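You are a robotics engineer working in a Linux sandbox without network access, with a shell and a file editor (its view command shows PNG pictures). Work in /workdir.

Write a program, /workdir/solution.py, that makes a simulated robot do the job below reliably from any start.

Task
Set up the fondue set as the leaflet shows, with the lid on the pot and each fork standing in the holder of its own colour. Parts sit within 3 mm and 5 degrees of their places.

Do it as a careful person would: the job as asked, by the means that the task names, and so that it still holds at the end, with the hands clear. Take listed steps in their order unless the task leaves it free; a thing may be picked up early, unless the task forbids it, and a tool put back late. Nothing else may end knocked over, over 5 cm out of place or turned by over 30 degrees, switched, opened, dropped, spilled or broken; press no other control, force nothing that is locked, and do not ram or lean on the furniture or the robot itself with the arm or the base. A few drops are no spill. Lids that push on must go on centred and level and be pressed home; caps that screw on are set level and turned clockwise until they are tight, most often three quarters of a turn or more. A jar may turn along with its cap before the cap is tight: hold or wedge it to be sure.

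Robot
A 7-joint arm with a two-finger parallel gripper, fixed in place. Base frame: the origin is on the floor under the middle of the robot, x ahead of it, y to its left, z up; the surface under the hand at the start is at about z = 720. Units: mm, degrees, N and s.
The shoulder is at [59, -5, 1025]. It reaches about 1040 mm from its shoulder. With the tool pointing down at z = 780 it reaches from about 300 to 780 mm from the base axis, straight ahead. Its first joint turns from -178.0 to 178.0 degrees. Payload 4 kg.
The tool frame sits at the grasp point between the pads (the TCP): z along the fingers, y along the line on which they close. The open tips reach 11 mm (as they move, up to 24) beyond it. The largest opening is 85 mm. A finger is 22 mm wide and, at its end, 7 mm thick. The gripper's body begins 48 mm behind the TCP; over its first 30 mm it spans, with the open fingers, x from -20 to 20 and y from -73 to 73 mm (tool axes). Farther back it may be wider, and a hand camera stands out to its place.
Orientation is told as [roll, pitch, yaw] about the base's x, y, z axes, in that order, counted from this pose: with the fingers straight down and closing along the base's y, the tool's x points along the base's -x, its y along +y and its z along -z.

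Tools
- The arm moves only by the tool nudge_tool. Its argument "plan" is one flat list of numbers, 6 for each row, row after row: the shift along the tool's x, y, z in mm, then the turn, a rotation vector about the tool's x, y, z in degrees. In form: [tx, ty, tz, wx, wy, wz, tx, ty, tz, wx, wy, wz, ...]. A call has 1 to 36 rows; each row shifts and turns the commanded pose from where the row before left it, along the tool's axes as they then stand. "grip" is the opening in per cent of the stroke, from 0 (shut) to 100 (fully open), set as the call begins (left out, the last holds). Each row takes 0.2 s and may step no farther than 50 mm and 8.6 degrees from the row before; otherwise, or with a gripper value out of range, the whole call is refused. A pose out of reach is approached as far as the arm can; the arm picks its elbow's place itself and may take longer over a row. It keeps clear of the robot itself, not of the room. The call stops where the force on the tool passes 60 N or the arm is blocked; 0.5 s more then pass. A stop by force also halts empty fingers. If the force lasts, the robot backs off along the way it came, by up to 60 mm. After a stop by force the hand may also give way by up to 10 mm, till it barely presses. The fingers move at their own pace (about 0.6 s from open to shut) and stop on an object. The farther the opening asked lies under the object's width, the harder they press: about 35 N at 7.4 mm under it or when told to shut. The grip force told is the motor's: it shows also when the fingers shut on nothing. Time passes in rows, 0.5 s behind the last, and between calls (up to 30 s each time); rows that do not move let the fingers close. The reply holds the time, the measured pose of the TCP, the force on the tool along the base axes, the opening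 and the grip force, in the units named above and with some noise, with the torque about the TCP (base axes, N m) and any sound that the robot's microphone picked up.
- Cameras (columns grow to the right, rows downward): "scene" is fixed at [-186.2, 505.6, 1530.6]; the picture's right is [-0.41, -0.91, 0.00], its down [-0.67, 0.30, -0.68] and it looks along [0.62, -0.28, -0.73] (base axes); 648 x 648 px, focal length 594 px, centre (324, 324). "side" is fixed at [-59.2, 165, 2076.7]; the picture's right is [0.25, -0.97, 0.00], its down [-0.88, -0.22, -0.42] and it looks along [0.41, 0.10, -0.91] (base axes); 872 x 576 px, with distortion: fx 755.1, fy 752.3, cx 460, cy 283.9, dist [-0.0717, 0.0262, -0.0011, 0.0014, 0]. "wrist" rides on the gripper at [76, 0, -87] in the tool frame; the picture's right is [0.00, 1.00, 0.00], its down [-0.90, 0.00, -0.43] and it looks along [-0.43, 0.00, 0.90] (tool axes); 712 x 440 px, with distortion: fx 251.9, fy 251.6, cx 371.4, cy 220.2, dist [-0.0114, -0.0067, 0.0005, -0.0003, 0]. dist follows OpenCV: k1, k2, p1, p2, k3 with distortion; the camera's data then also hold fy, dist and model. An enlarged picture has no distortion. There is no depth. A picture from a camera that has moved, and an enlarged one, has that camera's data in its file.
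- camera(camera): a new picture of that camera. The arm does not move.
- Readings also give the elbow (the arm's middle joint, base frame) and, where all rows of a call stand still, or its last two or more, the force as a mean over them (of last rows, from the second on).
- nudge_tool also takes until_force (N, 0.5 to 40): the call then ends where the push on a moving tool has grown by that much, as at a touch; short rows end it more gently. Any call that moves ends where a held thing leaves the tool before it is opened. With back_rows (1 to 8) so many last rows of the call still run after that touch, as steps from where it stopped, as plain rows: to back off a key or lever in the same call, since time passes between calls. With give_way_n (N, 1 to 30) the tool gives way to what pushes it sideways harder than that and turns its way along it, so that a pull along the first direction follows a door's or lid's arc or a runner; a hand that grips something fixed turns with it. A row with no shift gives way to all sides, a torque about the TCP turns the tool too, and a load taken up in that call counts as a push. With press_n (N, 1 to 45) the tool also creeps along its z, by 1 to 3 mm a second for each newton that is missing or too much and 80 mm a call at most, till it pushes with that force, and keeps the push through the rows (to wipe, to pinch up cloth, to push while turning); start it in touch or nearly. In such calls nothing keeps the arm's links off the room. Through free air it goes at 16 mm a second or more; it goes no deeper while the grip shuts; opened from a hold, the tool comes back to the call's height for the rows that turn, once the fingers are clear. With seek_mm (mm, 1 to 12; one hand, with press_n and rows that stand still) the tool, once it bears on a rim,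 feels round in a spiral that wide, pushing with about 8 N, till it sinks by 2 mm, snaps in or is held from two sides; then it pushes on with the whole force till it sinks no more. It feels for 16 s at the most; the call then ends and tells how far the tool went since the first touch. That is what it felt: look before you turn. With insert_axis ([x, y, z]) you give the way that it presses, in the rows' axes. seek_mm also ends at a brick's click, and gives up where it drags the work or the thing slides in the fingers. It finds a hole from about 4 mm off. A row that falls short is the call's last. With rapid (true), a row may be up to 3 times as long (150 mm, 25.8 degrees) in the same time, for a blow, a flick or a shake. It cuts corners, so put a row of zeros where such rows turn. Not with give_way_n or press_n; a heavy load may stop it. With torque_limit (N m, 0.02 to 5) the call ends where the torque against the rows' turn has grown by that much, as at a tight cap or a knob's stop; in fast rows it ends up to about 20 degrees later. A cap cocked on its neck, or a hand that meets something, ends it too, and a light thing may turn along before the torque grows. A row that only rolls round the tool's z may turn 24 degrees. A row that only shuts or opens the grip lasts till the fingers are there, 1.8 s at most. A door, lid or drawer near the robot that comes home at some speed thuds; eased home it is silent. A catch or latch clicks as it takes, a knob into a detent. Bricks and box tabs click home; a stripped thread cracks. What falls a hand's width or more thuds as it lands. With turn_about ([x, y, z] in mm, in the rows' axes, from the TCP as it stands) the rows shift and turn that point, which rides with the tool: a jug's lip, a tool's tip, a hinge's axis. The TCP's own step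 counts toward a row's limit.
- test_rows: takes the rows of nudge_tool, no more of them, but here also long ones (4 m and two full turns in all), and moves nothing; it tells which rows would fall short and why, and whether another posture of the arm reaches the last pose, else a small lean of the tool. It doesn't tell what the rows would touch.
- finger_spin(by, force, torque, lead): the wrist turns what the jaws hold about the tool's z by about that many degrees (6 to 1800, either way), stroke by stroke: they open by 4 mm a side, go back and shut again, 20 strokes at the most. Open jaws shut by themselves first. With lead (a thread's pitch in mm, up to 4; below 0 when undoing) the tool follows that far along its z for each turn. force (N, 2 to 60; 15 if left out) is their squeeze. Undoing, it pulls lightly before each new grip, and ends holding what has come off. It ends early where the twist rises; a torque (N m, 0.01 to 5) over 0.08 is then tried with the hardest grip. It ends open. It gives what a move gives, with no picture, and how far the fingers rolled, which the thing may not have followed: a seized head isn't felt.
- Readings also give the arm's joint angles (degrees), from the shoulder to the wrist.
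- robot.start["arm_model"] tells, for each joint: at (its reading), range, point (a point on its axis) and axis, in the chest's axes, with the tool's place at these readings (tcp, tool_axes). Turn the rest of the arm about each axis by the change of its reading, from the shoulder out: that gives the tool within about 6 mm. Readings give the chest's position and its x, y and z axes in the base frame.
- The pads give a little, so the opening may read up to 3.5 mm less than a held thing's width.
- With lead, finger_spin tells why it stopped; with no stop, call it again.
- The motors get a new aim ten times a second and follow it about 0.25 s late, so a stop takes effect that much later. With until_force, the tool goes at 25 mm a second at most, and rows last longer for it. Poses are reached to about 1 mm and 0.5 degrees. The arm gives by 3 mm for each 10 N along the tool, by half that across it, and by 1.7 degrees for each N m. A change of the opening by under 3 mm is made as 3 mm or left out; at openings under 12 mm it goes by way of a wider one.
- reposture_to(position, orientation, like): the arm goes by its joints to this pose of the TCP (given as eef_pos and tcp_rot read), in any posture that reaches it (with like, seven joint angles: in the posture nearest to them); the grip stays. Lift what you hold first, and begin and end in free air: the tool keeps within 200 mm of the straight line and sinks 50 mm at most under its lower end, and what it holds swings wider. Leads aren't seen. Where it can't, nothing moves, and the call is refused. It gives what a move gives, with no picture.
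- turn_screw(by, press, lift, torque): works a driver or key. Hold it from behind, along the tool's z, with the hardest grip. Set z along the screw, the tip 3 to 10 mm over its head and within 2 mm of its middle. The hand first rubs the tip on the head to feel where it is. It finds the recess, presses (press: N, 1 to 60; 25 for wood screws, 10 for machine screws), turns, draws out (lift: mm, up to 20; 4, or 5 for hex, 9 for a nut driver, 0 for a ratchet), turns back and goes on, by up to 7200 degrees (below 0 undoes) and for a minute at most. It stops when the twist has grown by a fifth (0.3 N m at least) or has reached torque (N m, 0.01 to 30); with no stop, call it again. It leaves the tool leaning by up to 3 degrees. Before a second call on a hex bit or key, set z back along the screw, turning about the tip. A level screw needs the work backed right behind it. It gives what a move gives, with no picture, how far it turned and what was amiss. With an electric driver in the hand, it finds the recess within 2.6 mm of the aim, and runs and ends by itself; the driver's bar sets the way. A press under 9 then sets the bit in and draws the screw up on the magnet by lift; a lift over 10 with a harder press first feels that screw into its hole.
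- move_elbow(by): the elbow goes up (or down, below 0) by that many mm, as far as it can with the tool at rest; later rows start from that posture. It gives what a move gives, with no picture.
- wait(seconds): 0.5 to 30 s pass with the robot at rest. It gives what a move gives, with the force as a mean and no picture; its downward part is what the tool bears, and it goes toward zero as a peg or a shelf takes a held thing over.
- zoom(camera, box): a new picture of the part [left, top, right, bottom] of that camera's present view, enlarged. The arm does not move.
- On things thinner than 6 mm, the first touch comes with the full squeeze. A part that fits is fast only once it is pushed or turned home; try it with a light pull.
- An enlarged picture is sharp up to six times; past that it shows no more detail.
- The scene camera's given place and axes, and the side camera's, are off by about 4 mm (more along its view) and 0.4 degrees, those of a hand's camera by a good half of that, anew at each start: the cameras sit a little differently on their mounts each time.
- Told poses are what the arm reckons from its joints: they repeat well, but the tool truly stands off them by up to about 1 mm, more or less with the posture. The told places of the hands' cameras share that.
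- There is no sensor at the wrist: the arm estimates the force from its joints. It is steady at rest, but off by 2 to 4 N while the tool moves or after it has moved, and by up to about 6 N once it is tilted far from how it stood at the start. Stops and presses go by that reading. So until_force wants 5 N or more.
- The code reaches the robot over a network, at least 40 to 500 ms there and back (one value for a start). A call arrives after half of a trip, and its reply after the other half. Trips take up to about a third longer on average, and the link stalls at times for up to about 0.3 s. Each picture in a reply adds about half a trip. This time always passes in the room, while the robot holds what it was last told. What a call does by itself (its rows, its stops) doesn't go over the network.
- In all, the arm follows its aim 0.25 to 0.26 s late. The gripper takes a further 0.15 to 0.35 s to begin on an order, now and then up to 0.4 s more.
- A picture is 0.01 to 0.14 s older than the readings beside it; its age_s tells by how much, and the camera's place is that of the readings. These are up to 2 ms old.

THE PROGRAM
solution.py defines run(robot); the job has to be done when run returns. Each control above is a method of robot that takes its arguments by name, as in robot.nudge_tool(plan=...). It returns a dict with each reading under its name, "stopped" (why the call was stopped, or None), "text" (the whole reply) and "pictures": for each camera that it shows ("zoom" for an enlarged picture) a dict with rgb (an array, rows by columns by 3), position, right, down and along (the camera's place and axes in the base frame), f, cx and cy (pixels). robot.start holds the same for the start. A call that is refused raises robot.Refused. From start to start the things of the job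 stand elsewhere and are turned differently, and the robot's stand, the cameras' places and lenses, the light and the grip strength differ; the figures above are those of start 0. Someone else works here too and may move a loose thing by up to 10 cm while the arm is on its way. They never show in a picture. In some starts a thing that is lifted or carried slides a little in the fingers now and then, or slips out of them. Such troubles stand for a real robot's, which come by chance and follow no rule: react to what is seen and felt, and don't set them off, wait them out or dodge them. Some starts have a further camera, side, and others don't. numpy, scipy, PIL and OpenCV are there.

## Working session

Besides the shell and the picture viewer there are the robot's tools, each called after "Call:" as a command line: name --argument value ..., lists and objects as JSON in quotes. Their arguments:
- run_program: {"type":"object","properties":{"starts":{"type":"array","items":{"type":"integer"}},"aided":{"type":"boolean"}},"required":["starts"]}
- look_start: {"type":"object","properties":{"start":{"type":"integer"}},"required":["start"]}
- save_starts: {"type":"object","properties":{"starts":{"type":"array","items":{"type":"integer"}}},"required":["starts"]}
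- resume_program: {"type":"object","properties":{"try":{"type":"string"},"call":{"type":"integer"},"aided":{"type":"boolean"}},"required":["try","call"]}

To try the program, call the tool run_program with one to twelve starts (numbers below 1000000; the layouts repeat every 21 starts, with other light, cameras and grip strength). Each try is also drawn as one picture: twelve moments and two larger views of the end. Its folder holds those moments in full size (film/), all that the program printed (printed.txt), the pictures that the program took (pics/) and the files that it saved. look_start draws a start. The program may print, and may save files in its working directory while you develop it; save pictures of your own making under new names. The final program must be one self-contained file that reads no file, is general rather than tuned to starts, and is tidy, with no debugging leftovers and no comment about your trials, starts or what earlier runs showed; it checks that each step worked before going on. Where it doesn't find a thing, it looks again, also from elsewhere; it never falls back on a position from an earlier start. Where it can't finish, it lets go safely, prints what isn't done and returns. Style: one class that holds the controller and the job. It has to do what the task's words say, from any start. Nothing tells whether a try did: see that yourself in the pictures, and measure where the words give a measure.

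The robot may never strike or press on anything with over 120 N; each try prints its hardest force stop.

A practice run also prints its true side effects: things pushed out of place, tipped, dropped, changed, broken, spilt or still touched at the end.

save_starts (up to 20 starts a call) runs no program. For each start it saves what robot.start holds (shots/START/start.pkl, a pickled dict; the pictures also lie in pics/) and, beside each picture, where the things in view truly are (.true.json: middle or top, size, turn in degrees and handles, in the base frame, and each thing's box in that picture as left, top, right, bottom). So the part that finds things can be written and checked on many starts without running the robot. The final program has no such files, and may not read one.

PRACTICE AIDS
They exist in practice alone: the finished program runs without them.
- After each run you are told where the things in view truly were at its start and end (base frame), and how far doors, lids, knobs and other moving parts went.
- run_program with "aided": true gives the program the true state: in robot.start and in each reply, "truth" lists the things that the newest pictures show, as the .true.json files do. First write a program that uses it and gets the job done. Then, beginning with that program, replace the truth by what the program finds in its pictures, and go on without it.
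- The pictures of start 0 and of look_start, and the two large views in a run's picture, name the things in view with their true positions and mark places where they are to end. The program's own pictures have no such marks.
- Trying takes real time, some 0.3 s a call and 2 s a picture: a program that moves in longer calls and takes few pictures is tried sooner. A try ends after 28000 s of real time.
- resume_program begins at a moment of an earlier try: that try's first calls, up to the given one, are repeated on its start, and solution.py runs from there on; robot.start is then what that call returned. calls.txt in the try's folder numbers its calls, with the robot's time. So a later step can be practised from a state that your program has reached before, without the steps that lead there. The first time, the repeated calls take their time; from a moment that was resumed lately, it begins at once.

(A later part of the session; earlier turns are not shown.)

```bash
cd /workdir && sed -n 1,400p src/d_job.py
```

```text
# ---------------------------------------------------------------- the arm's ways

CRUISE = TABLE + 235
ROOMY = 25.0
HOPELESS = -1000.0
DETOUR = -70.0
ASLANT = 12.0


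def azimuth(position):
    return bearing(position - SHOULDER)


def distance_out(position):
    return norm((position - SHOULDER)[:2])


def polar(angle, distance, height):
    return np.r_[(SHOULDER + distance * heading(angle))[:2], height]


def wrist_of(tool):
    return apply(tool, [0, 0, -WRIST_LENGTH]) - SHOULDER


def twist_of(tool):
    """The wrist's roll from the middle of its range, where the camera is on the far side."""
    return wrap(yaw_of(tool @ FINGERS_DOWN) + 180 - azimuth(tool[:3, 3]))


def posture(tool, radius):
    """The angles of shoulder, elbow and wrist, with the elbow up and the wrist that far out.

    The wrist's angle is below zero when the fingers point farther out than the forearm.
    """
    wrist = wrist_of(tool)
    span = np.clip(np.hypot(radius, wrist[2]), 150, UPPER_ARM + FOREARM - 1)
    elbow = np.arccos((span ** 2 - UPPER_ARM ** 2 - FOREARM ** 2) / (2 * UPPER_ARM * FOREARM))
    forearm = np.arctan2(radius, wrist[2]) + np.arctan2(UPPER_ARM * np.sin(elbow), FOREARM + UPPER_ARM * np.cos(elbow))
    out, up = tool[:2, 2] @ unit(wrist[:2]), tool[2, 2]
    bend = np.arccos(np.clip(out * np.sin(forearm) + up * np.cos(forearm), -1, 1))
    return np.degrees([forearm - elbow, elbow, np.copysign(bend, out * np.cos(forearm) - up * np.sin(forearm))])


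def bend_of(tool):
    return posture(tool, norm(wrist_of(tool)[:2]))[2]


def leeway(tool):
    """The least and the greatest shift away from the robot with which the arm reaches the pose in that posture."""
    radii = np.arange(150.0, UPPER_ARM + FOREARM, 2.0)
    shoulder, elbow, bend = posture(tool, radii)
    shifts = radii[(shoulder > 8) & (elbow > 14) & (elbow < 142) & (bend < 113)] - norm(wrist_of(tool)[:2])
    return (shifts[0], shifts[-1]) if len(shifts) else (0.0, 0.0)


def in_reach(tool):
    least, most = leeway(tool)
    return shift(*np.clip(0, least + 3, most - 3) * heading(bearing(wrist_of(tool)))) @ tool


def strain(tool):
    """How awkward the pose is for the arm."""
    if tool[2, 2] > -0.3:
        return -HOPELESS
    twist, (least, most) = abs(twist_of(tool)), leeway(tool)
    if min(-least, most) < 2:
        return -HOPELESS
    return (0.25 * angle_between(tool[:3, 2], -UP) + 0.01 * twist + 0.4 * max(twist - 155, 0)
            + max(20 - bend_of(tool), 0) + 0.2 * max(30 - min(-least, most), 0))


def close_to(tool, goal, distance, angle):
    error = step_of(inv(tool) @ goal)
    return norm(error[:3]) < distance and norm(error[3:]) < angle


def line(start, end, pace):
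    """Poses on the straight way, no farther apart than pace or a row's turn."""
    step = step_of(inv(start) @ end)
    count = int(max(1, np.ceil(norm(step[:3]) / pace), np.ceil(norm(step[3:]) / 8)))
    return [start @ motion(step * (k + 1) / count) for k in range(count)]


def arc(start, end, roll, bulge):
    """Poses on the way round the robot, bulging toward it, the wrist rolling by roll."""
    ends = [np.array([azimuth(pose[:3, 3]), distance_out(pose[:3, 3]), pose[2, 3]]) for pose in (start, end)]
    change = np.r_[wrap(ends[1][0] - ends[0][0]), (ends[1] - ends[0])[1:]]
    yaw, spin = yaw_of(start @ FINGERS_DOWN), roll + change[0]
    first, last = inv(level(start[:3, 3], yaw)) @ start, inv(level(end[:3, 3], yaw + spin)) @ end
    lean = step_of(inv(first) @ last)
    length = norm(end[:3, 3] - start[:3, 3]) + 2 * abs(bulge)
    count = int(max(1, np.ceil(length / 25), np.ceil((abs(spin) + norm(lean)) / 7.5)))
    return [level(polar(*(ends[0] + share * change - [0, bulge * np.sin(np.pi * share), 0])), yaw + share * spin)
            @ first @ motion(share * lean) for share in np.arange(1, count + 1) / count]


def viewpoint(target, twist=0.0, lean=0.0, height=CRUISE):
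    """The tool's pose at that height from which the camera sees the target past the fingers."""
    tool = hand_pose(height * UP, azimuth(target) - 180 + twist, lean)
    eye, ray = apply(tool, MOUNT[:3, 3]), tool[:3, :3] @ [-0.15, 0, 1]
    return shift(*(target - eye - ray * (target[2] - eye[2]) / ray[2])) @ tool


def gap(obstacles, cloud, tools):
    """The room that the cloud, riding on the tool, has at each of those poses."""
    points = np.array([apply(tool, cloud) for tool in tools])
    return np.minimum(obstacles.query(points, distance_upper_bound=ROOMY)[0].min(1), ROOMY)


def middle_of(name, pose):
    cloud = thing_cloud(name)
    return apply(pose, (cloud.min(0) + cloud.max(0)) / 2)


def lowest(name, pose):
    return apply(pose, thing_cloud(name))[:, 2].min()


def spins(name, pose):
    """The poses in which a part fits where it fits in that pose."""
    return [pose @ turn("z", spin) for spin in range(0, 360, HANDLING[kind_of(name)].spin)]


def sits(name, pose, seat):
    """Whether a part is in its seat; a fork may lean as far as its holder lets it."""
    offset, spin = inv(seat) @ pose, HANDLING[kind_of(name)].spin
    twisted = abs(wrap(yaw_of(offset), spin)) if spin > 30 else 0.0
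    return norm(offset[:3, 3]) < 3 and max(tilt_of(offset), twisted) < (7 if kind_of(name) == "fork" else 5)


# ---------------------------------------------------------------- the job


class FondueSetter:
    def __init__(self, robot):
        self.robot, self.reading = robot, robot.start
        self.mount, self.lens = MOUNT, lens_of(robot.start["pictures"]["wrist"])
        self.table_colour = None
        self.poses, self.homes, self.seats, self.done = {}, {}, dict(SEATS), []
        self.held, self.grasp, self.first_hold, self.hold = None, None, None, None

    # ------------------------------------------------------------ moving

    def tool(self):
        return shift(*self.reading["eef_pos"]) @ turn("xyz", self.reading["tcp_rot"]) @ FINGERS_DOWN

    def width(self):
        return self.reading["grip_width"]

    def move(self, path, pace=45.0, **options):
        """Moves the tool through the poses. Returns whether it got through, with no stop and in reach."""
        while path:
            poses = [self.tool()]
            for pose in path:
                poses += line(poses[-1], pose, pace)
            poses, path = poses[:36], poses[36:]
            rows = [step_of(inv(a) @ b) for a, b in zip(poses, poses[1:])] + [np.zeros(6)]
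            self.reading = self.robot.nudge_tool(plan=np.ravel(rows).tolist(), **options)
            if self.reading["stopped"] or not close_to(self.tool(), poses[-1], 7, 3):
                self.log("   STOP" if self.reading["stopped"] else "   SHORT", (self.reading["stopped"] or "".join(l[48:] for l in self.reading["text"].splitlines() if "out of reach" in l))[:70], self.reading["eef_pos"], self.reading["ft_force"] if self.reading["stopped"] else self.reading["joint angles"], self.width())  # DEV
                return False
        return True

    def settle(self, goal):
        """Takes out what is left of the way to the goal."""
        if not close_to(self.tool(), goal, 1.2, 0.6):
            self.move([goal], 15)

    def grip(self, opening):
        self.reading = self.robot.nudge_tool(plan=[0.0] * 6, grip=100 * min(opening / FULL_OPENING, 1))

    def obstacles(self, skipped=None, floor=0.0):
        """The surfaces of all things but the skipped one, as far as they rise over the floor."""
        points = np.vstack([SHOULDER, *[apply(pose, thing_cloud(name)) for name, pose in self.poses.items()
                                        if name != skipped]])
        return cKDTree(points[points[:, 2] > floor], balanced_tree=False, compact_nodes=False)

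    def load(self):
        """The hand and what it holds, as points in the tool's frame."""
        hand = hand_cloud(round(self.width()))
        return np.vstack([hand, apply(self.hold, thing_cloud(self.held))]) if self.held else hand

    def roll_to(self, goal):
        """By how much the wrist rolls on its way to the goal, within its range."""
        joint = self.reading["joint angles"][6]
        return twist_of(goal) - joint - wrap(twist_of(self.tool()) - joint)

    def route(self, goal):
        """The lowest way up, round and down to the goal that keeps clear of all things."""
        start, cloud, obstacles = self.tool(), self.load(), self.obstacles(self.held)
        hang = max(tool[2, 3] - apply(tool, cloud)[:, 2].min() for tool in (start, goal))
        room_at_ends, best = gap(obstacles, cloud, [start, goal]) - 2, (np.inf, [])
        for height in np.arange(TABLE + 40 + hang if self.held else CRUISE, TABLE + 420, 20):
            first, last = (raised(tool, max(height - tool[2, 3], 0)) for tool in (start, goal))
            for bulge in (0, 50, 100) if self.held else (0,):
                path = [*line(start, first, 30), first, *arc(first, last, self.roll_to(goal), bulge), last]
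                path = [in_reach(tool) for tool in path + line(last, goal, 30)[:-1]] + [goal]
                to_ends = norm(np.array(path)[:, None, :3, 3] - [start[:3, 3], goal[:3, 3]], axis=2)
                lack = np.max(np.minimum((room_at_ends + 0.15 * to_ends).min(1), 18) - gap(obstacles, cloud, path))
                if lack <= 0:
                    self.log("   way", round(height - hang - TABLE), bulge) if self.held else 0  # DEV
                    return path
                best = min(best, (lack, path), key=lambda option: option[0])
        self.log("   route lacks", best[0], room_at_ends)  # DEV
        return best[1]

    def travel(self, goal):
        """Goes to the goal clear of all things. Returns whether the tool got there."""
        for attempt in range(3):
            if attempt == 2:
                self.unfold(azimuth(self.tool()[:3, 3]))
            if self.move(self.route(goal)):
                print(self.robot.n, self.reading["joint angles"], np.round(posture(goal, norm(wrist_of(goal)[:2]))), file=open("joints.txt", "a"))  # DEV
                return True
            if self.reading["stopped"]:
                break
        return False

    def unfold(self, angle):
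        """Brings the arm into its working posture, high over the table."""
        for height in (TABLE + 300, TABLE + 400):
            if self.tool()[2, 3] < height:
                self.move([in_reach(raised(self.tool(), height - self.tool()[2, 3]))])
        if self.tool()[2, 3] > TABLE + 290:
            with suppress(self.robot.Refused):
                self.reading = self.robot.reposture_to(position=polar(angle, 460, TABLE + 400).tolist(),
                                                       orientation=[0, 0, wrap(angle - 180)],
                                                       like=[angle, 20, 0, 70, 0, 90, 0])

    # ------------------------------------------------------------ looking

    def look(self, points=None):
        """A picture of the hand's camera, enlarged to the points."""
        box = self.frame_round(points) if points is not None else None
        reply = self.robot.zoom(camera="wrist", box=box) if box else self.robot.camera(camera="wrist")
        picture = reply["pictures"]["zoom" if box else "wrist"]
        tool = told_camera(picture) @ inv(MOUNT)
        tool[:3, 3] = self.reading["eef_pos"]
        view = view_of(picture, tool @ self.mount, [(hand_solids(round(self.width())), tool)])
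        view.tool = tool
        self.seen(reply, view, picture)  # DEV
        if self.table_colour is None:
            self.table_colour = table_colour(view)
        return balance(view, self.table_colour)

    def frame_round(self, points):
        pixels, inside = project(SimpleNamespace(camera=self.tool() @ self.mount, **self.lens), points)
        if not inside.any():
            return None
        size = self.lens["size"]
        low, high = pixels[inside].min(0) - 18, pixels[inside].max(0) + 18
        half = size / 2 * np.clip(np.max((high - low) / size), 1 / 6, 1)
        centre = np.clip((low + high) / 2, half, size - half)
        return [int(round(value)) for value in (*(centre - half), *(centre + half))]

    def look_at(self, *names):
        return self.look(np.vstack([apply(self.poses[name], thing_cloud(name)) for name in names]))

    def others(self, *names):
        return [(SOLIDS[name], pose) for name, pose in self.poses.items() if name not in (*names, "leaflet")]

    def face(self, target, offset=(0, 0), twist=0.0, height=CRUISE):
        """Goes to a pose from which the camera sees the target, the tool standing aside by the offset."""
        obstacles, cloud = self.obstacles(), self.load()
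        wishes = [viewpoint(target, twist, lean, height + rise) @ shift(*offset)
                  for rise in (0, 50, 110) for lean in (0, 15, -15, 30, -30)]
        goals = [in_reach(wish) for wish in wishes]
        ratings = gap(obstacles, cloud, goals) - 0.1 * norm(np.subtract(goals, wishes)[:, :3, 3], axis=1)
        self.travel(goals[np.round(ratings).argmax()])

    def views_of(self, names, offsets=((0, -70), (0, 70))):
        """Enlarged pictures of the things from several sides."""
        views = []
        for offset in offsets:
            self.face(middle_of(names[0], self.poses[names[0]]), offset)
            views.append(self.look_at(*names))
        return views

    def refit(self, name, views, slack, reach=6.0, frame=None):
        """Measures a thing anew near where it is thought to be. Returns whether it is seen there."""
        pose, support = fit(name, self.poses[name], views, slack, self.others(name), frame, reach)
        self.log("  fit", name, step_of(inv(self.poses[name]) @ pose), "support", support)  # DEV
        self.draw(name, views, [(name, pose)])  # DEV
        if support > SURE:
            self.poses[name] = pose
        return support > SURE

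    # ------------------------------------------------------------ finding the things

    def base_guesses(self):
        """Places where the base may stand: as the fixed cameras show it, then as a sweep of the hand's does."""
        found = []
        for name, picture in self.robot.start["pictures"].items():
            if name != "wrist":
                view = view_of(picture, told_camera(picture))
                found += search("base", shift(z=TABLE), TABLE + PLATE_TOP, 0, [balance(view, table_colour(view))],
                                (300, 0), 640, 4.0)[:2]
        for score, pose in sorted(found, key=lambda pair: -pair[0]):
            if 300 < distance_out(pose[:3, 3]) < 750:
                yield pose[:3, 3]
        for angle in (0, 40, -40, 80, -80):
            self.travel(in_reach(hand_pose(polar(angle, 430, TABLE + 400), angle - 180, 15)))
            yield search("base", shift(z=TABLE), TABLE + PLATE_TOP, 0, [self.look()],
                         polar(angle, 530, 0), 380, 4.0)[0][1][:3, 3]

    def find_base(self):
        """Finds the base and the colours of its holders, and measures on it how the camera sits on the hand."""
        self.grip(FULL_OPENING)
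        for count, place in enumerate(self.base_guesses()):
            if count == 0:
                self.unfold(azimuth(place))
            self.face(place, height=CRUISE + 60)
            self.table_colour = None
            self.look()
            view = self.look(apply(shift(*place), thing_cloud("base") * 1.2))
            guess = search("base", shift(z=TABLE), TABLE + HOLDER_TOP, 360, [view], place, 170, 1.5)[0][1]
            pose, support = fit("base", guess, [view], [4, 4, 2, 0.4, 0.4, 3], reach=9)
            self.log("base", pose[:3, 3], yaw_of(pose), support)  # DEV
            self.draw("base", [view], [("base", pose)])  # DEV
            if support > SURE:
                break
        else:
            raise RuntimeError("the base is not to be found")
        self.poses["base"] = pose
        views, sightings = [view], [(view.camera, pose)]
        for twist, height in ((135, CRUISE + 50), (45, CRUISE - 15), (-45, CRUISE + 50), (-135, CRUISE - 15)):
            self.face(pose[:3, 3], twist=twist, height=height)
            views.append(self.look_at("base"))
            seen, support = fit("base", pose, views[-1:], [4, 4, 2, 0.4, 0.4, 2], reach=12)
            if support > SURE:
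                sightings.append((views[-1].camera, seen))
        correction, self.poses["base"], left = calibrate("base", sightings)
        self.log("calibrated", len(sightings), step_of(correction), self.poses["base"][:3, 3], left)  # DEV
        self.draw("calib", views, [])  # DEV
        self.mount = self.mount @ correction
        for view in views:
            view.camera = view.tool @ self.mount
        walls = [apply(self.poses["base"] @ at, tube(8.8, 8.9, 20, HOLDER_TOP).skin) for at in HOLDERS]
        for at, tint in zip(HOLDERS, self.tints_of(walls, views, self.others())):
            self.seats[tint + " fork"] = "base", at @ shift(z=PLATE_TOP)

    def tints_of(self, surfaces, views, things):
        """Shares the six tints out among six surfaces."""
        colours = [colours_at(points, views, things) for points in surfaces]
        shares = np.array([[has_tint(seen, tint).sum() / (len(seen) + 1) for tint in FORK_TINTS] for seen in colours])
        chosen = linear_sum_assignment(-shares)
        self.log("tints", [FORK_TINTS[k] for k in chosen[1]], shares[chosen], (shares.sum(1) - shares[chosen]))  # DEV
        return [FORK_TINTS[k] for k in chosen[1]]

    def survey(self):
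        """Wide pictures of the table round the base."""
        base, views = self.poses["base"][:3, 3], []
        for offset, lean in ((-36, 5), (-20, 25), (0, 5), (20, 25), (36, 5)):
            angle = azimuth(base) + offset
            self.travel(in_reach(hand_pose(polar(angle, distance_out(base) - 100, TABLE + 400), angle - 180, lean)))
            views.append(self.look())
        return views

    def overlaps(self, name, pose):
        centre = middle_of(name, pose)[:2]
        return any(norm(apply(other, thing_cloud(thing))[:, :2] - centre, axis=1).min() < 15
                   or norm(other[:2, 3] - centre) < 60 and thing == "ring"
                   for thing, other in self.poses.items() if thing != name)

    def spot(self, name, views, centre, reach):
        """The likeliest pose of a thing that stands on the table, and how well the views bear it out."""
        face, period = FACES[name]
        table, options = self.poses["base"][2, 3], [(0.0, None)]
        for score, guess in search(name, shift(z=table), table + face, period or 30 * (name == "collar"), views, centre, reach + 40):
            if norm(guess[:2, 3] - centre[:2]) < reach and not self.overlaps(name, guess) and len(options) < 4:
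                pose, support = fit(name, guess, views, [2, 2, 0.05, 0.03, 0.03, 3], self.others(name))
                options.append((np.sqrt(max(score, 0) * support), pose))
        self.log("spot", name, [(round(float(a), 2), np.round(p[:2, 3]).tolist()) for a, p in options[1:]])  # DEV
        return max(options, key=lambda option: option[0])

    def find_things(self):
        views, base = self.survey(), self.poses["base"][:3, 3]
        for name in ("pot", "lid", "ring", "block", "rack", "tin", "collar", "cup"):
            score, pose = self.spot(name, views, base, 420)
            if pose is None:
                raise RuntimeError(f"the {name} is not to be found")
            self.poses[name] = pose
        self.poses["leaflet"] = search("leaflet", shift(z=TABLE), TABLE + 1, 360, views, base, 560, 4.0)[0][1]
        self.draw("survey", views, list(self.poses.items()))  # DEV
        self.find_legs()
        self.find_forks()
        self.homes = dict(self.poses)

    def find_legs(self):
        rack = self.poses["rack"]
        self.poses.update({name: rack @ pocket for name, pocket in zip(LEGS, POCKETS)})
        views = self.views_of(["rack", *LEGS])
        rack = fit("rack", rack, views, [3, 3, 0.1, 0.05, 0.05, 2])[0]
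        ways = [[fit("leg", way @ pocket @ turn("y", 4), views, [1, 0.7, 0.3, 1.5, 3, 1.5], [(SOLIDS["rack"], rack)])
                 for pocket in POCKETS] for way in (rack, rack @ turn("z", 180))]
        legs = max(ways, key=lambda way: sum(support for _, support in way))
        self.log("legs", np.array([[s for _, s in way] for way in ways]).ravel())  # DEV
        self.poses.update({name: pose for name, (pose, _) in zip(LEGS, legs)}, rack=rack)
        self.draw("legs", views, [(name, self.poses[name]) for name in ("rack", *LEGS)])  # DEV
```

```bash
cd /workdir && sed -n 400,765p src/d_job.py
```

```text
        self.draw("legs", views, [(name, self.poses[name]) for name in ("rack", *LEGS)])  # DEV

    def find_forks(self):
        block, names = self.poses["block"], [tint + " fork" for tint in FORK_TINTS]
        self.poses.update({name: block @ hole @ shift(z=-40) for name, hole in zip(names, BLOCK_HOLES)})
        views = self.views_of(["block", *names], ((0, -110), (0, 0), (0, 110)))
        block = fit("block", block, views, [3, 3, 0.1, 0.05, 0.05, 2])[0]
        forks = [fit("fork", block @ hole @ shift(z=-40), views, [0.7, 0.7, 0.3, 3.5, 3.5, 0.01],
                     [(SOLIDS["block"], block)], block @ hole @ shift(z=-20), 16) for hole in BLOCK_HOLES]
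        self.log("forks", np.array([s for _, s in forks]))  # DEV
        things = [(SOLIDS["fork"], pose) for pose, _ in forks]
        tints = self.tints_of([apply(pose, SOLIDS["fork"][0].skin) for pose, _ in forks], views, things)
        self.poses.update({tint + " fork": pose for tint, (pose, _) in zip(tints, forks)}, block=block)
        self.draw("forks", views, [(name, self.poses[name]) for name in ("block", *names)])  # DEV

    # ------------------------------------------------------------ finding things again

    def shift_with_load(self, name, pose):
        """Takes a thing to stand at a new pose, along with what it carries."""
        change = pose @ inv(self.poses[name])
        carried = {"rack": "leg", "block": "fork"}.get(name)
        for other in self.poses:
            at_home = other in self.homes and norm((self.poses[other] - self.homes[other])[:3, 3]) < 10
            if other in self.done if name == "base" else kind_of(other) == carried and at_home:
                self.poses[other] = change @ self.poses[other]
        for other in self.homes:
            if kind_of(other) == carried:
                self.homes[other] = change @ self.homes[other]
        self.poses[name] = pose

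    def views_round(self, place):
        """Pictures of the table round a place."""
        views, square = [], place + 190 * np.array([[-1, -1, 0], [1, -1, 0], [1, 1, 0], [-1, 1, 0], [0, 0, 0]])
        for offset in ((50, -130), (-90, 0), (50, 130)):
            self.face(place, offset, height=CRUISE + 70)
            views.append(self.look(square))
        return views

    def review(self, views):
        """Follows up the things on the table that are in view, but no longer stand where they did."""
        for name, pose in list(self.poses.items()):
            if name in FACES and name not in ("base", "leaflet", *self.done) and tilt_of(pose) < 5:
                shown = [view for view in views if project(view, apply(pose, thing_cloud(name)))[1].all()]
                if len(shown) > 1 and fit(name, pose, shown, [2, 2, 0.05, 0.03, 0.03, 3], self.others(name))[1] < SURE:
                    score, found = self.spot(name, self.novel(name, views), pose[:3, 3], 130)
                    self.log("review", name, score)  # DEV
                    if score > SURE:
                        turned = wrap(yaw_of(found) - yaw_of(pose), FACES[name][1] or 360)
                        self.shift_with_load(name, level(found[:3, 3], yaw_of(pose) + turned))

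    def novel(self, name, views):
        return [apart_from(view, self.others(name)) for view in views]

    def resting_places(self, name, views, centre, reach):
        """Poses in which a part may have come to rest round the centre."""
        kind, table = kind_of(name), self.poses["base"][2, 3]
        rests = [(rest, face, 360) for rest, face in FALLEN.get(kind, [])]
        rests += [(np.eye(4), *FACES[kind])] if kind in FACES else []
        found = [option for rest, face, period in rests for height in (table, table + 10, table + 28, table + 46)
                 for option in search(name, raised(rest, height), height + face, period, views, centre, reach)[:3]]
        poses = [pose for _, pose in sorted(found, key=lambda option: -option[0])[:12]]
        if kind == "fork":
            handles = rods(name.split()[0], views, self.others(name), np.r_[centre[:2], table], reach)
            poses = poses[:4] + [handle @ shift(z=-130) for handle in handles]
        return poses

    def fit_freely(self, name, guess, views, reach):
        """Fits a part that may lie in any way. Returns how well the views bear it out, and its pose."""
        frame = guess @ shift(*middle_of(name, np.eye(4)))
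        spin = 8 if HANDLING[kind_of(name)].spin > 15 else 0.01
        pose, support = fit(name, guess, views, [5, 5, 5, 8, 8, spin], self.others(name), frame, reach)
        if spin < 1 and tilt_of(pose) > ASLANT:
            pose = pose @ turn("z", bearing(pose[2]))
        pose = raised(pose, max(self.poses["base"][2, 3] - lowest(name, pose), 0))
        return support * min(0.2 + 1.5 * tint_share(name, pose, views, self.others(name)), 1), pose

    def look_closely(self, name, guess):
        """Fits a part near the guess, either way round, to close views from three sides."""
        self.poses[name] = guess
        views = self.novel(name, self.views_of([name], ((20, -80), (-60, 0), (20, 80))))
        pivot = {"leg": shift(10, 0, 49) @ turn("y", 8), "fork": shift(z=130)}.get(kind_of(name))
        flips = [(0, 0)] if pivot is None else [(0, 0), (180, 0)]
        flips += [(0, 180), (180, 180)] if kind_of(name) == "leg" else []
        starts = [guess @ pivot @ turn("xz", flip) @ inv(pivot) if any(flip) else guess for flip in flips]
        options = [self.fit_freely(name, raised(start, rise), views, 14) for start in starts for rise in (0, -10, 10)]
        self.log("  options", np.array([o[0] for o in options]))  # DEV
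        merit, self.poses[name] = self.fit_freely(name, max(options, key=lambda option: option[0])[1], views, 4)
        self.log("  closely", name, merit, middle_of(name, self.poses[name]), self.truly(name))  # DEV
        self.draw("closely " + name, views, [(name, self.poses[name])])  # DEV
        return merit, self.poses.pop(name)

    def find_again(self, name):
        """Looks for a part that is not where it should be: round where it last was, then all over the table."""
        last = self.poses.pop(name)
        place = np.r_[middle_of(name, last)[:2], TABLE]
        self.grip(FULL_OPENING)
        seen, tried, best = self.views_round(place), [], (0.0, None)
        for centre, reach, tries, least in ((place, 210, 3, 0.35), (self.poses["base"][:3, 3], 440, 6, FAINT)):
            seen += self.survey() if reach > 210 else []
            self.review(seen)
            views = self.novel(name, seen)
            guesses = [last, self.homes[name], self.seat_of(name), *self.resting_places(name, views, centre, reach)]
            options = sorted((self.fit_freely(name, guess, views, 12) for guess in guesses), key=lambda pair: -pair[0])
            self.log("again", name, [(round(float(a), 2), np.round(middle_of(name, p)).astype(int).tolist(), round(tilt_of(p))) for a, p in options[:4]], self.true_places(name))  # DEV
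            self.draw("again " + name, views[-3:], [(name, options[0][1])])  # DEV
            for merit, pose in options:
                middle = middle_of(name, pose)
                if len(tried) < tries and merit > 0.12 and all(norm(middle - other) > 20 for other in tried):
                    tried.append(middle)
                    best = max(best, self.look_closely(name, pose), key=lambda option: option[0])
                if best[0] > SURE + 0.05:
                    break
            if best[0] > least:
                self.poses[name] = best[1]
                return
        raise RuntimeError(f"the {name} is not to be found")

    # ------------------------------------------------------------ choosing grasps

    def seat_of(self, name):
        (carrier, place), base = self.seats[name], self.poses["base"]
        return level([*self.poses[carrier][:2, 3], base[2, 3]], yaw_of(base)) @ place

    def seats_for(self, name):
        """The poses in which a part fits the set, each after what it costs; a leg fits any free socket."""
        if name not in LEGS:
            return [(0, pose) for pose in spins(name, self.seat_of(name))]
        taken = [self.poses[other] for other in self.done if other in LEGS]
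        free = [seat for seat in map(self.seat_of, LEGS) if not any(close_to(seat, pose, 20, 20) for pose in taken)]
        return [(15 * k, seat) for k, seat in enumerate(free)]

    def seated(self, name):
        return any(sits(name, self.poses[name], seat) for _, seat in self.seats_for(name))

    def handiest(self, name, options):
        """Rates how well the hand can work on a part and draw back from it, for each option of cost, pose of the
        part, pose of the tool and opening. Returns the best rating and that option's place in the list.
        """
        floor, standoff = lowest(name, options[0][1]), HANDLING[kind_of(name)].standoff
        obstacles, best = self.obstacles(name, floor + 3), (HOPELESS, 0)
        costs = [cost + strain(tool) for cost, _, tool, _ in options]
        for k in np.argsort(costs):
            if ROOMY - costs[k] <= max(best[0], HOPELESS / 2):
                break
            tool, cloud = options[k][2], hand_cloud(round(options[k][3]))
            if apply(tool, cloud)[:, 2].min() > floor - 1:
                room = gap(obstacles, cloud, [tool @ shift(z=-standoff * share) for share in (0, 0.3, 0.6, 1)]).min()
                best = max(best, (room - 4 * max(8 - room, 0) - costs[k], k)) if room > 1.5 else best
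        return best

    def best_place(self, name, places, hold, width):
        """The handiest of the places for a part that is held so, after its rating."""
        rating, k = self.handiest(name, [(cost, pose, pose @ inv(hold), width + 12) for cost, pose in places])
        return rating, places[k][1]

    def prospects(self, name):
        """For each grasp of a part, how well the hand can bring it into its seat; at worst it takes a detour."""
        seats = self.seats_for(name)
        return [max(self.best_place(name, seats, inv(grasp.pose), grasp.width)[0], DETOUR)
                for grasp in HANDLING[kind_of(name)].grasps]

    def best_grasp(self, name, pose, prospects):
        """The handiest grasp, after its rating, and the opening for it."""
        part = HANDLING[kind_of(name)]
        choices = [(grasp, prospect, grasp.width + margin) for grasp, prospect in zip(part.grasps, prospects)
                   for margin in (part.margin, 9)]
        rating, k = self.handiest(name, [(grasp.cost - prospect + part.margin + grasp.width - opening, pose,
                                          pose @ grasp.pose, opening) for grasp, prospect, opening in choices])
        return rating, choices[k][0], choices[k][2]

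    def spare_pose(self, name):
        """A free pose in which to put the held part down, so as to take it up in a better way."""
        kind, table, prospects = kind_of(name), self.poses["base"][2, 3], self.prospects(name)
        homes = [self.homes[name] @ turn("z", spin) for spin in (0, 180)]
        poses = [self.best_place(name, [(0, pose) for pose in spins(name, home)], self.hold, self.grasp.width)[1]
                 for home in homes]
        for other in self.done[:3]:
            place = np.r_[self.homes[other][:2, 3], table]
            poses += [level(place, azimuth(place) + side) @ rest for side in (-120, -80, -40, 40, 80, 120)
                      for rest, _ in FALLEN.get(kind, [])]
        options, obstacles = [(HOPELESS, None)], self.obstacles(name)
        for pose in poses:
            rating = self.best_place(name, [(0, pose)], self.hold, self.grasp.width)[0]
            if tilt_of(pose) > ASLANT:
                rating -= 4 * (ROOMY - gap(obstacles, thing_cloud(name), [pose])[0])
            if rating > DETOUR:
                options.append((rating / 2 + self.best_grasp(name, pose, prospects)[0], pose))
        self.log("spare", [(round(a), np.round(p[:3, 3]).tolist(), round(tilt_of(p))) for a, p in sorted(options[1:], key=lambda o: -o[0])[:4]])  # DEV
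        return max(options, key=lambda option: option[0])[1]

    # ------------------------------------------------------------ handling the parts

    def holding(self):
        """Whether the fingers still hold the part; if so, or if it has just left them, it is noted where."""
        if self.held:
            self.poses[self.held] = self.tool() @ self.hold
            if self.width() < max(self.grasp.width - 6, 2):
                self.held = None
        return self.held is not None

    def pick(self, name, grasp, opening):
        """Grasps a part and lifts it. Returns whether it is in the hand."""
        kind, part, standing = kind_of(name), HANDLING[kind_of(name)], tilt_of(self.poses[name]) < ASLANT
        back = shift(z=-part.standoff)
        tool = self.poses[name] @ grasp.pose  # DEV
        self.log("grasp", name, "twist", twist_of(tool), "lean", tilt_of(tool @ FINGERS_DOWN), "bend", bend_of(tool), "width", grasp.width, "cost", grasp.cost)  # DEV
        self.grip(opening)
        if not self.travel(self.poses[name] @ grasp.pose @ back):
            return False
        slack, frame = [3, 3, 0.1, 0.1, 0.1, 3], shift(*middle_of(name, self.poses[name]))
        if standing and kind in ("leg", "fork"):
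            slack, frame = [1, 1, 0.3, 2, 2, 1.5 if kind == "leg" else 0.01], None
        if not self.refit(name, [self.look_at(name)], slack, 9, frame) and standing:
            return False
        self.log("  ", self.truly(name))  # DEV
        goal = self.poses[name] @ grasp.pose
        self.settle(goal @ back)
        if self.move([goal], 5, until_force=10):
            self.settle(goal)
        elif norm((self.tool() - goal)[:3, 3]) < 4:
            self.move([raised(self.tool(), 1.5)])
        else:
            self.move([self.tool() @ back], 15)
            return False
        self.grip(0)
        self.log("  gripped", self.width(), step_of(inv(goal) @ self.tool()), self.reading["ft_force"], self.reading["grasp_force"])  # DEV
        if abs(self.width() - grasp.width) > 4:
            self.grip(opening)
            self.move([self.tool() @ back], 15)
            return False
        self.held, self.grasp = name, grasp
        miss = step_of(inv(self.tool()) @ goal) * [1, 0, 1, 0, 1, 0]
        self.first_hold = self.hold = motion(miss) @ inv(grasp.pose)
        way = self.poses[name][:3, 2] * max(part.depth + 4, 20) if standing else 20 * UP
        return self.move([in_reach(shift(*way) @ self.tool())], 8) and self.measure_hold([self.look_at_held()])

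    def look_at_held(self):
        points = apply(self.tool() @ self.first_hold, thing_cloud(self.held))
        return self.look(np.vstack([points, points - 25 * UP]))

    def measure_hold(self, views):
        """Measures how the part sits between the fingers. Returns whether they still hold it."""
        for view in views:
            view.camera, view.hand, view.tool = views[-1].camera, views[-1].hand, views[-1].tool
        tool = views[-1].tool
        pose, support = fit_held(self.held, tool @ self.first_hold, views)
        self.log("  hold", "SLID" if support != fit_held.scores[0] else "firm", step_of(inv(tool) @ pose @ inv(self.first_hold)), "foot", (inv(tool) @ pose)[:3, 3] - self.first_hold[:3, 3], fit_held.scores, self.width())  # DEV
        self.poses[self.held] = tool @ self.first_hold  # DEV
        self.draw("held " + self.held, views, [(self.held, pose), ])  # DEV
        if support > SURE:
            self.hold = inv(tool) @ pose
        self.log("  ", self.truly(self.held))  # DEV
        return self.holding()

    def check_base(self):
        """Measures the base anew from where the hand is. Returns by what it stands off where it was thought."""
        before = self.poses["base"]
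        view = self.look_at("base")
        pose, support = fit("base", before, [view], [1, 1, 0.3, 0.05, 0.05, 0.5], self.others("base"), reach=4)
        self.log("  fit base", step_of(inv(before) @ pose), "support", support)  # DEV
        self.draw("base", [view], [("base", pose)])  # DEV
        if support > SURE:
            self.shift_with_load("base", pose)
        return self.poses["base"] @ inv(before)

    def lower(self, goal):
        """Carries the held part to the goal and lowers it in. Returns whether it went home."""
        kind, base = kind_of(self.held), self.poses["base"][:3, 3]
        depth = HANDLING[kind].depth if tilt_of(goal) < ASLANT else 5
        outward = (goal[:3, 3] - base) * [1, 1, 0]
        aside = shift(*unit(outward) * 60 + 30 * UP) if kind == "leg" else shift(z=12)

        def tool_at(height):
            return raised(goal @ inv(self.hold), height)

        self.log("lower", self.held, "twist", twist_of(tool_at(0)), "lean", tilt_of(tool_at(0) @ FINGERS_DOWN), "bend", bend_of(tool_at(0)))  # DEV
        for attempt in range(3):
            if not self.travel(in_reach(aside @ tool_at(depth + 22))):
                return False
            views = [self.look_at_held()]
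            if not (self.move([tool_at(depth + 22)], 20) and self.measure_hold(views + [self.look_at_held()])):
                return False
            if norm(outward) < PLATE_RADIUS:
                goal = self.check_base() @ goal
            if self.move([tool_at(depth + 6)], 8):
                self.settle(tool_at(depth + 6))
            if not self.holding():
                return False
            self.move([tool_at(-3)], 3, until_force=15 if kind in ("ring", "pot") else 10)
            if attempt == 2 and self.holding() and (self.tool() - tool_at(0))[2, 3] > 2.5:
                self.feel_for_seat(tool_at(-3))
            if not self.holding():
                return False
            height = (self.tool() - tool_at(0))[2, 3]
            self.log("  lowered", step_of(inv(goal) @ self.tool() @ self.hold), self.reading["ft_force"], self.reading["wrist_torque"], self.reading["joint angles"][6])  # DEV
            if height < 2.5 and norm((self.tool() - tool_at(0))[:2, 3]) < 5.5:
                return True
            self.log("  NOT HOME")  # DEV
            self.move([raised(self.tool(), depth + 22 - height)], 8)
        return False

    def feel_for_seat(self, goal):
        """Lets a part that bears on a rim feel round for its seat, and pushes it on toward the goal's height."""
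        down = -self.tool()[2, :3]
        self.reading = self.robot.nudge_tool(plan=[0.0] * 12, press_n=10, seek_mm=5, insert_axis=down.tolist())
        self.log("  seek", self.reading["text"][:300])  # DEV
        self.move([raised(self.tool(), min((goal - self.tool())[2, 3], 0))], 3, until_force=8)

    def let_go(self):
        """Lets the part go and draws back. Returns whether it is seen to have stayed there."""
        name, self.held = self.held, None
        self.poses[name] = self.tool() @ self.hold
        self.grip(self.grasp.width + 12)
        self.move([self.tool() @ shift(z=-HANDLING[kind_of(name)].standoff)], 12)
        if tilt_of(self.poses[name]) > ASLANT:
            merit, self.poses[name] = self.look_closely(name, self.poses[name])
            return merit > FAINT
        lean = {"fork": 3, "leg": 1.5}.get(kind_of(name), 0.7)
        return self.refit(name, [self.look_at(name)], [0.6, 0.6, 0.3, lean, lean, 1.5], 12)

    def put_aside(self):
        """Puts the held part down where it is safe, if the fingers still hold it."""
        pose = self.spare_pose(self.held) if self.holding() else None
        if pose is not None and self.lower(pose):
            return
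        if self.holding():
            self.move([raised(self.tool(), TABLE - lowest(self.held, self.poses[self.held]))], 4, until_force=8)

    def install(self, name):
        """Brings a part into its seat, from wherever it is or comes to be."""
        for _ in range(6):
            self.checkpoint(name)  # DEV
            part, upright = HANDLING[kind_of(name)], tilt_of(self.poses[name]) < ASLANT
            prospects = [0] * len(part.grasps) if upright and part.spin <= 30 else self.prospects(name)
            rating, grasp, opening = self.best_grasp(name, self.poses[name], prospects)
            if rating == HOPELESS:
                raise RuntimeError(f"the {name} lies where the fingers cannot get at it")
            if self.pick(name, grasp, opening):
                rating, goal = self.best_place(name, self.seats_for(name), self.hold, grasp.width)
                if not (rating > DETOUR and self.lower(goal)):
                    self.put_aside()
            if not (self.holding() and self.let_go()):
                self.log("LOST", name, self.tool()[:3, 3])  # DEV
                self.checkpoint(name, "lost")  # DEV
                self.find_again(name)
            self.log("placed" if self.seated(name) else "UNSEATED", name, min((step_of(inv(s) @ self.poses[name]) for _, s in self.seats_for(name)), key=norm), self.truly(name))  # DEV
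            if self.seated(name):
                self.done.append(name)
                return
        raise RuntimeError(f"the {name} could not be put in its place")

    def run(self):
        try:
            self.find_base()
            self.find_things()
            for name in self.seats:
                self.install(name)
        except RuntimeError as trouble:
            print("Stopped:", trouble)
            self.log("STOPPED", trouble)  # DEV
            self.robot.wait(seconds=2)  # DEV
        self.move([in_reach(raised(self.tool(), 120))])


def run(robot):
    FondueSetter(robot).run()
```

```bash
cd /workdir && cat devhooks.py build.py exp/drops.py exp/p.py exp/lost.py ev.sh lg.sh dev.py sub.py; ls runs | tail -20; ls runs/022_start43 | head -40
```

```text
class Counted:
    def __init__(self, robot, n=0):
        self._r, self.n = robot, n
    def __getattr__(self, k):
        a = getattr(self._r, k)
        if k in ("start", "Refused"):
            return a
        def call(**kw):
            self.n += 1
            return a(**kw)
        return call


class Dev(FondueSetter):
    KEEP = ("mount", "lens", "table_colour", "poses", "homes", "seats", "done", "held", "grasp", "first_hold", "hold", "known")
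    def __init__(self, robot):
        self.shots, self.known, self.truth, self.job = 0, {}, [], None
        super().__init__(Counted(robot))

    def log(self, *words):
        print(f"{self.reading['clock']:6.1f} #{self.robot.n}", *[np.round(w, 2) if isinstance(w, (float, np.ndarray, np.floating)) else w for w in words], file=open("log.txt", "a"))

    def checkpoint(self, name, tag="try"):
        self.job = name
        pickle.dump({k: getattr(self, k) for k in self.KEEP} | dict(job=name, extra={k: v for k, v in vars(self).items() if k.startswith("last_")}), open(f"state_{self.robot.n}_{tag}_{name.replace(' ', '_')}.pkl", "wb"))

    def draw(self, tag, views, items):
        for view in views:
            self.shots += 1
            im = (255 * (view.rgb / 255.) ** 0.7).astype(np.uint8)
            for name, pose in items:
                points = visible_edges(SOLIDS[name], pose, view.camera[:3, 3], view.hand)[0]
                pixels, inside = project(view, points)
                for u in pixels[inside]:
                    cv2.circle(im, tuple(int(round(c * 16)) for c in u), 8, (255, 0, 255), -1, cv2.LINE_AA, 4)
            stem = f"d{self.shots:03d}_{tag.replace(' ', '_')}"
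            cv2.imwrite(stem + ".jpg", im[..., ::-1])
            pickle.dump(dict(picture={**view.picture, 'rgb': cv2.imencode('.png', view.rgb)[1]}, camera=view.camera, tool=view.tool, width=view.width, items=items, poses=dict(self.poses), table=self.table_colour, truth=view.truth), open(stem + ".pkl", "wb"))

    def word(self, name):
        return name.split()[0] + " fondue fork" if kind_of(name) == "fork" else kind_of(name)

    def truly(self, name):
        rows = [t for t in self.truth if t["name"].endswith(self.word(name))]
        if rows and name in self.poses:
            pose = self.tool() @ self.hold if name == self.held else self.poses[name]
            mid = apply(pose, [0, -8.9, 5]) if name == "ring" else middle_of(name, pose)
            mid = middle_of(name, pose) if name != "ring" else min((apply(pose @ turn("z", a), [0, -8.9, 5]) for a in (0, 120, 240)), key=lambda p: norm(p - rows[0]["centre"]))
            t = min(rows, key=lambda t: norm(t["centre"] - mid))
            off = t['centre'] - mid
            local = f" in tool {np.round(off @ self.tool()[:3, :3], 1)}" if name == self.held else ""
            return f"TRUE-mine {np.round(off, 1)}{local} tilt {t['tilt']}/{tilt_of(pose):.1f}" + (" OFF" if norm(off) > 4 else "")
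        return ""

    def true_places(self, name):
        return [(t["centre"], t["tilt"]) for t in self.truth if t["name"].endswith(self.word(name))]

    def seen(self, reply, view, picture):
        view.picture, view.width = picture, self.width()
        view.truth = self.truth = reply.get("truth", [])
        for t in self.truth:
            old = self.known.setdefault(t["name"], [])
            if all(norm(np.subtract(t["centre"], c)) > 3 for c in old):
                mine = self.job and t["name"].endswith(self.word(self.job)) and (self.held or getattr(self, "just", 0))
                if len(old) >= (3 if "leg" in t["name"] else 1) and not mine:
                    self.log("   MOVED", t["name"], old[-1], "->", t["centre"], "tilt", t["tilt"], "job", self.job, "tcp", self.reading["eef_pos"])
                old.append(t["centre"])

    def let_go(self):
        self.just = 1
        try:
            return super().let_go()
        finally:
            self.just = 0


def resumed(robot, path, cls=Dev):
    """A controller with the state of an earlier try."""
    state = pickle.loads(path)
    robot.start["pictures"] = robot.camera(camera="wrist")["pictures"]
    j = cls(robot)
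    vars(j).update(state.pop("extra", {}))
    vars(j).update(state)
    j.robot.n = CALL + 1
    j.reading = j.robot.wait(seconds=0.5)
    return j


def run(robot):
    Dev(robot).run()
import glob,sys
s=''.join(open(f).read() for f in sorted(glob.glob('src/[a-z]_*.py')))
if 'final' in sys.argv: s=''.join(l for l in s.splitlines(True) if not l.rstrip().endswith('# DEV'))
else:
    s=s.replace('UP = np.array','np.set_printoptions(precision=2, suppress=True, linewidth=200)\nUP = np.array',1)
    s+='\n\n'+open('devhooks.py').read()
for a in sys.argv[1:]:
    if a.endswith('.py'): s+='\n\n'+open(a).read()
    if a.endswith('.pkl'):
        call=int(a.split('/')[-1].split('_')[1]); s+=f'\n\nCALL = {call}\nSTATE = {open(a,"rb").read()!r}\n'; print('resume',a.split('/')[-2],call)
compile(s,'solution.py','exec'); open('solution.py','w').write(s); print(len(s.splitlines()),'lines')
class Dropper(Dev):
    """Opens the fingers somewhere along the first carry of chosen parts."""
    def install(self, name):
        self.left = None
        self.armed = kind_of(name) in DROP and self.rng.uniform() < SHARE
        try:
            super().install(name)
        except RuntimeError as e:
            self.log("STOPPED", e, self.true_places(name))
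            if kind_of(name) != "fork":
                raise
            self.held = None

    def move(self, path, pace=45.0, **options):
        if not (getattr(self, "armed", 0) and self.held and pace > 40):
            return super().move(path, pace, **options)
        self.armed = False
        poses = [self.tool()]
        for pose in path:
            poses += line(poses[-1], pose, pace)
        far = np.cumsum([norm((a - b)[:3, 3]) for a, b in zip(poses, poses[1:])])
        k = int(np.searchsorted(far, min(self.rng.exponential(110), far[-1] * self.rng.uniform(0.6, 1))))
        if k > 1:
            super().move(poses[1:k])
        self.reading = self.robot.nudge_tool(plan=np.r_[step_of(inv(poses[max(k - 1, 0)]) @ poses[max(k, 1)]), np.zeros(12)].tolist(), grip=min(self.width() + 5, 85) / 0.85)
        self.log("DROPPED", self.held, "after", far[k], self.reading["eef_pos"])
        self.grip(0)
        return False


def run(robot):
    j = resumed(robot, STATE, Dropper) if "STATE" in globals() else Dropper(robot)
    j.rng = np.random.default_rng(int(robot.start["eef_pos"][0] * 10) + SEED)
    if "STATE" not in globals():
        return j.run()
    with suppress(RuntimeError):
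        for name in j.seats:
            if name not in j.done and kind_of(name) in DROP:
                j.install(name)
DROP, SHARE, SEED = ("leg", "fork"), 0.7, 0
def run(robot):
    j = resumed(robot, STATE)
    name = j.job
    try:
        j.poses[name] = j.tool() @ j.hold
        j.find_again(name)
        j.install(name)
    except RuntimeError as e:
        j.log("STOPPED", e)
#!/bin/bash
# notable events of a run
for d in $(ls -d runs/$1*); do echo "== $d $(grep -c ' placed ' $d/log.txt) placed"; grep -E "${2:-MOVED|SLID|LOST|STOP|SHORT|route|OFF|UNSURE|NOT HOME}" $d/log.txt | sed 's/  */ /g' | cut -c1-${3:-170}; done
#!/bin/bash
cat $(ls -d runs/${1:-0}* | tail -1)/log.txt | sed 's/  */ /g' | grep -vE "${2:-XXXX}" | cut -c1-${3:-190}
import glob,json,pickle,time,sys,cv2,numpy as np
exec(''.join(open(f).read() for f in sorted(glob.glob('src/[abc]_*.py'))))
np.set_printoptions(precision=2,suppress=True,linewidth=160)
def truth(s):
    T={}
    for t in max((json.load(open(f))['things'] for f in glob.glob(f'shots/{s}/pics/*.true.json')),key=len): T.setdefault(t['name'],[]).append(t)
    return T
def oldview(f,mount=MOUNT,opening=85):
    d=pickle.load(open(f,'rb')); p=d['pic']; tool=told_camera(p)@inv(MOUNT); tool[:3,3]=d['pos']
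    v=view_of(p,tool@mount,[(hand_solids(opening),tool)]); v.tool=tool; return v
def overlay(v,items,others=(),sc=1):
    im=(255*(v.rgb/255.)**0.7).astype(np.uint8); im=cv2.resize(im,None,fx=sc,fy=sc,interpolation=cv2.INTER_CUBIC)
    for kind,T in items:
        P,_,w=visible_edges(SOLIDS[kind] if isinstance(kind,str) else kind,T,v.camera[:3,3],[*others,*v.hand] if isinstance(kind,str) else [])
        px,ok=project(v,P)
        for u,ww in zip(px[ok],w[ok]): cv2.circle(im,tuple(int(round(((c+.5)*sc-.5)*16)) for c in u),9,(255,0,255) if ww>.9 else (0,255,0),-1,cv2.LINE_AA,4)
    return im
def show(f,ims,cols=2):
    h=max(i.shape[0] for i in ims); w=max(i.shape[1] for i in ims); rows=(len(ims)+cols-1)//cols
    M=np.zeros((rows*h,cols*w,3),np.uint8)
    for k,i in enumerate(ims):
        r,c=divmod(k,cols); M[r*h:r*h+i.shape[0],c*w:c*w+i.shape[1]]=i
    cv2.imwrite(f,M[...,::-1])
def load(f):
    d=pickle.load(open(f,'rb')); p=dict(d['picture']); p['rgb']=cv2.imdecode(p['rgb'],1)
    v=view_of(p,d['camera'],[(hand_solids(round(d['width'])),d['tool'])]); v.tool=d['tool']; v.d=d; v.width=d['width']
    return balance(v,d['table'])
def pics(run,*pats):
    return [f for p in pats for f in sorted(glob.glob(f'runs/{run}*/d{p}.pkl'))]
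def sheet(files,cols=3,crop=None,sc=1.,out='v/a.png',raw=False):
    ims=[]
    for f in files:
        im=(255*(load(f).rgb/255.)**0.7).astype(np.uint8) if raw else cv2.imread(f[:-4]+'.jpg')[...,::-1].copy()
        if crop: im=im[:,crop[0]:crop[1]]
        im=cv2.resize(im,None,fx=sc,fy=sc,interpolation=cv2.INTER_AREA if sc<1 else cv2.INTER_CUBIC)
        cv2.putText(im,f.split('/')[-1][:-4],(4,14),0,.45,(255,255,0),1); ims.append(im)
    show(out,ims,cols)
def sub(f,a,b):
    s=open(f).read(); assert s.count(a)==1,(f,a[:60],s.count(a)); open(f,'w').write(s.replace(a,b))
def between(f,a,b,new):
    s=open(f).read(); i=s.index(a); j=s.index(b,i); open(f,'w').write(s[:i]+new+s[j:])
g,m,v,j='src/a_geometry.py','src/b_models.py','src/c_vision.py','src/d_job.py'
017_start23
017_start24
017_start25
017_start26
017_start27
017_start28
017_start29
017_start31
017_start32
017_start33
018_start25
019_start9
020_start9
021_start9
022_start42
022_start43
022_start44
022_start49
022_start50
022_start53
calls.txt
d001_base.jpg
d001_base.pkl
d002_calib.jpg
d002_calib.pkl
d003_calib.jpg
d003_calib.pkl
d004_calib.jpg
d004_calib.pkl
d005_calib.jpg
d005_calib.pkl
d006_calib.jpg
d006_calib.pkl
d007_survey.jpg
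d007_survey.pkl
d008_survey.jpg
d008_survey.pkl
d009_survey.jpg
d009_survey.pkl
d010_survey.jpg
d010_survey.pkl
d011_survey.jpg
d011_survey.pkl
d012_legs.jpg
d012_legs.pkl
d013_legs.jpg
d013_legs.pkl
d014_forks.jpg
d014_forks.pkl
d015_forks.jpg
d015_forks.pkl
d016_forks.jpg
d016_forks.pkl
d017_cup.jpg
d017_cup.pkl
d018_held_cup.jpg
d018_held_cup.pkl
d019_held_cup.jpg
d019_held_cup.pkl
d020_held_cup.jpg
```

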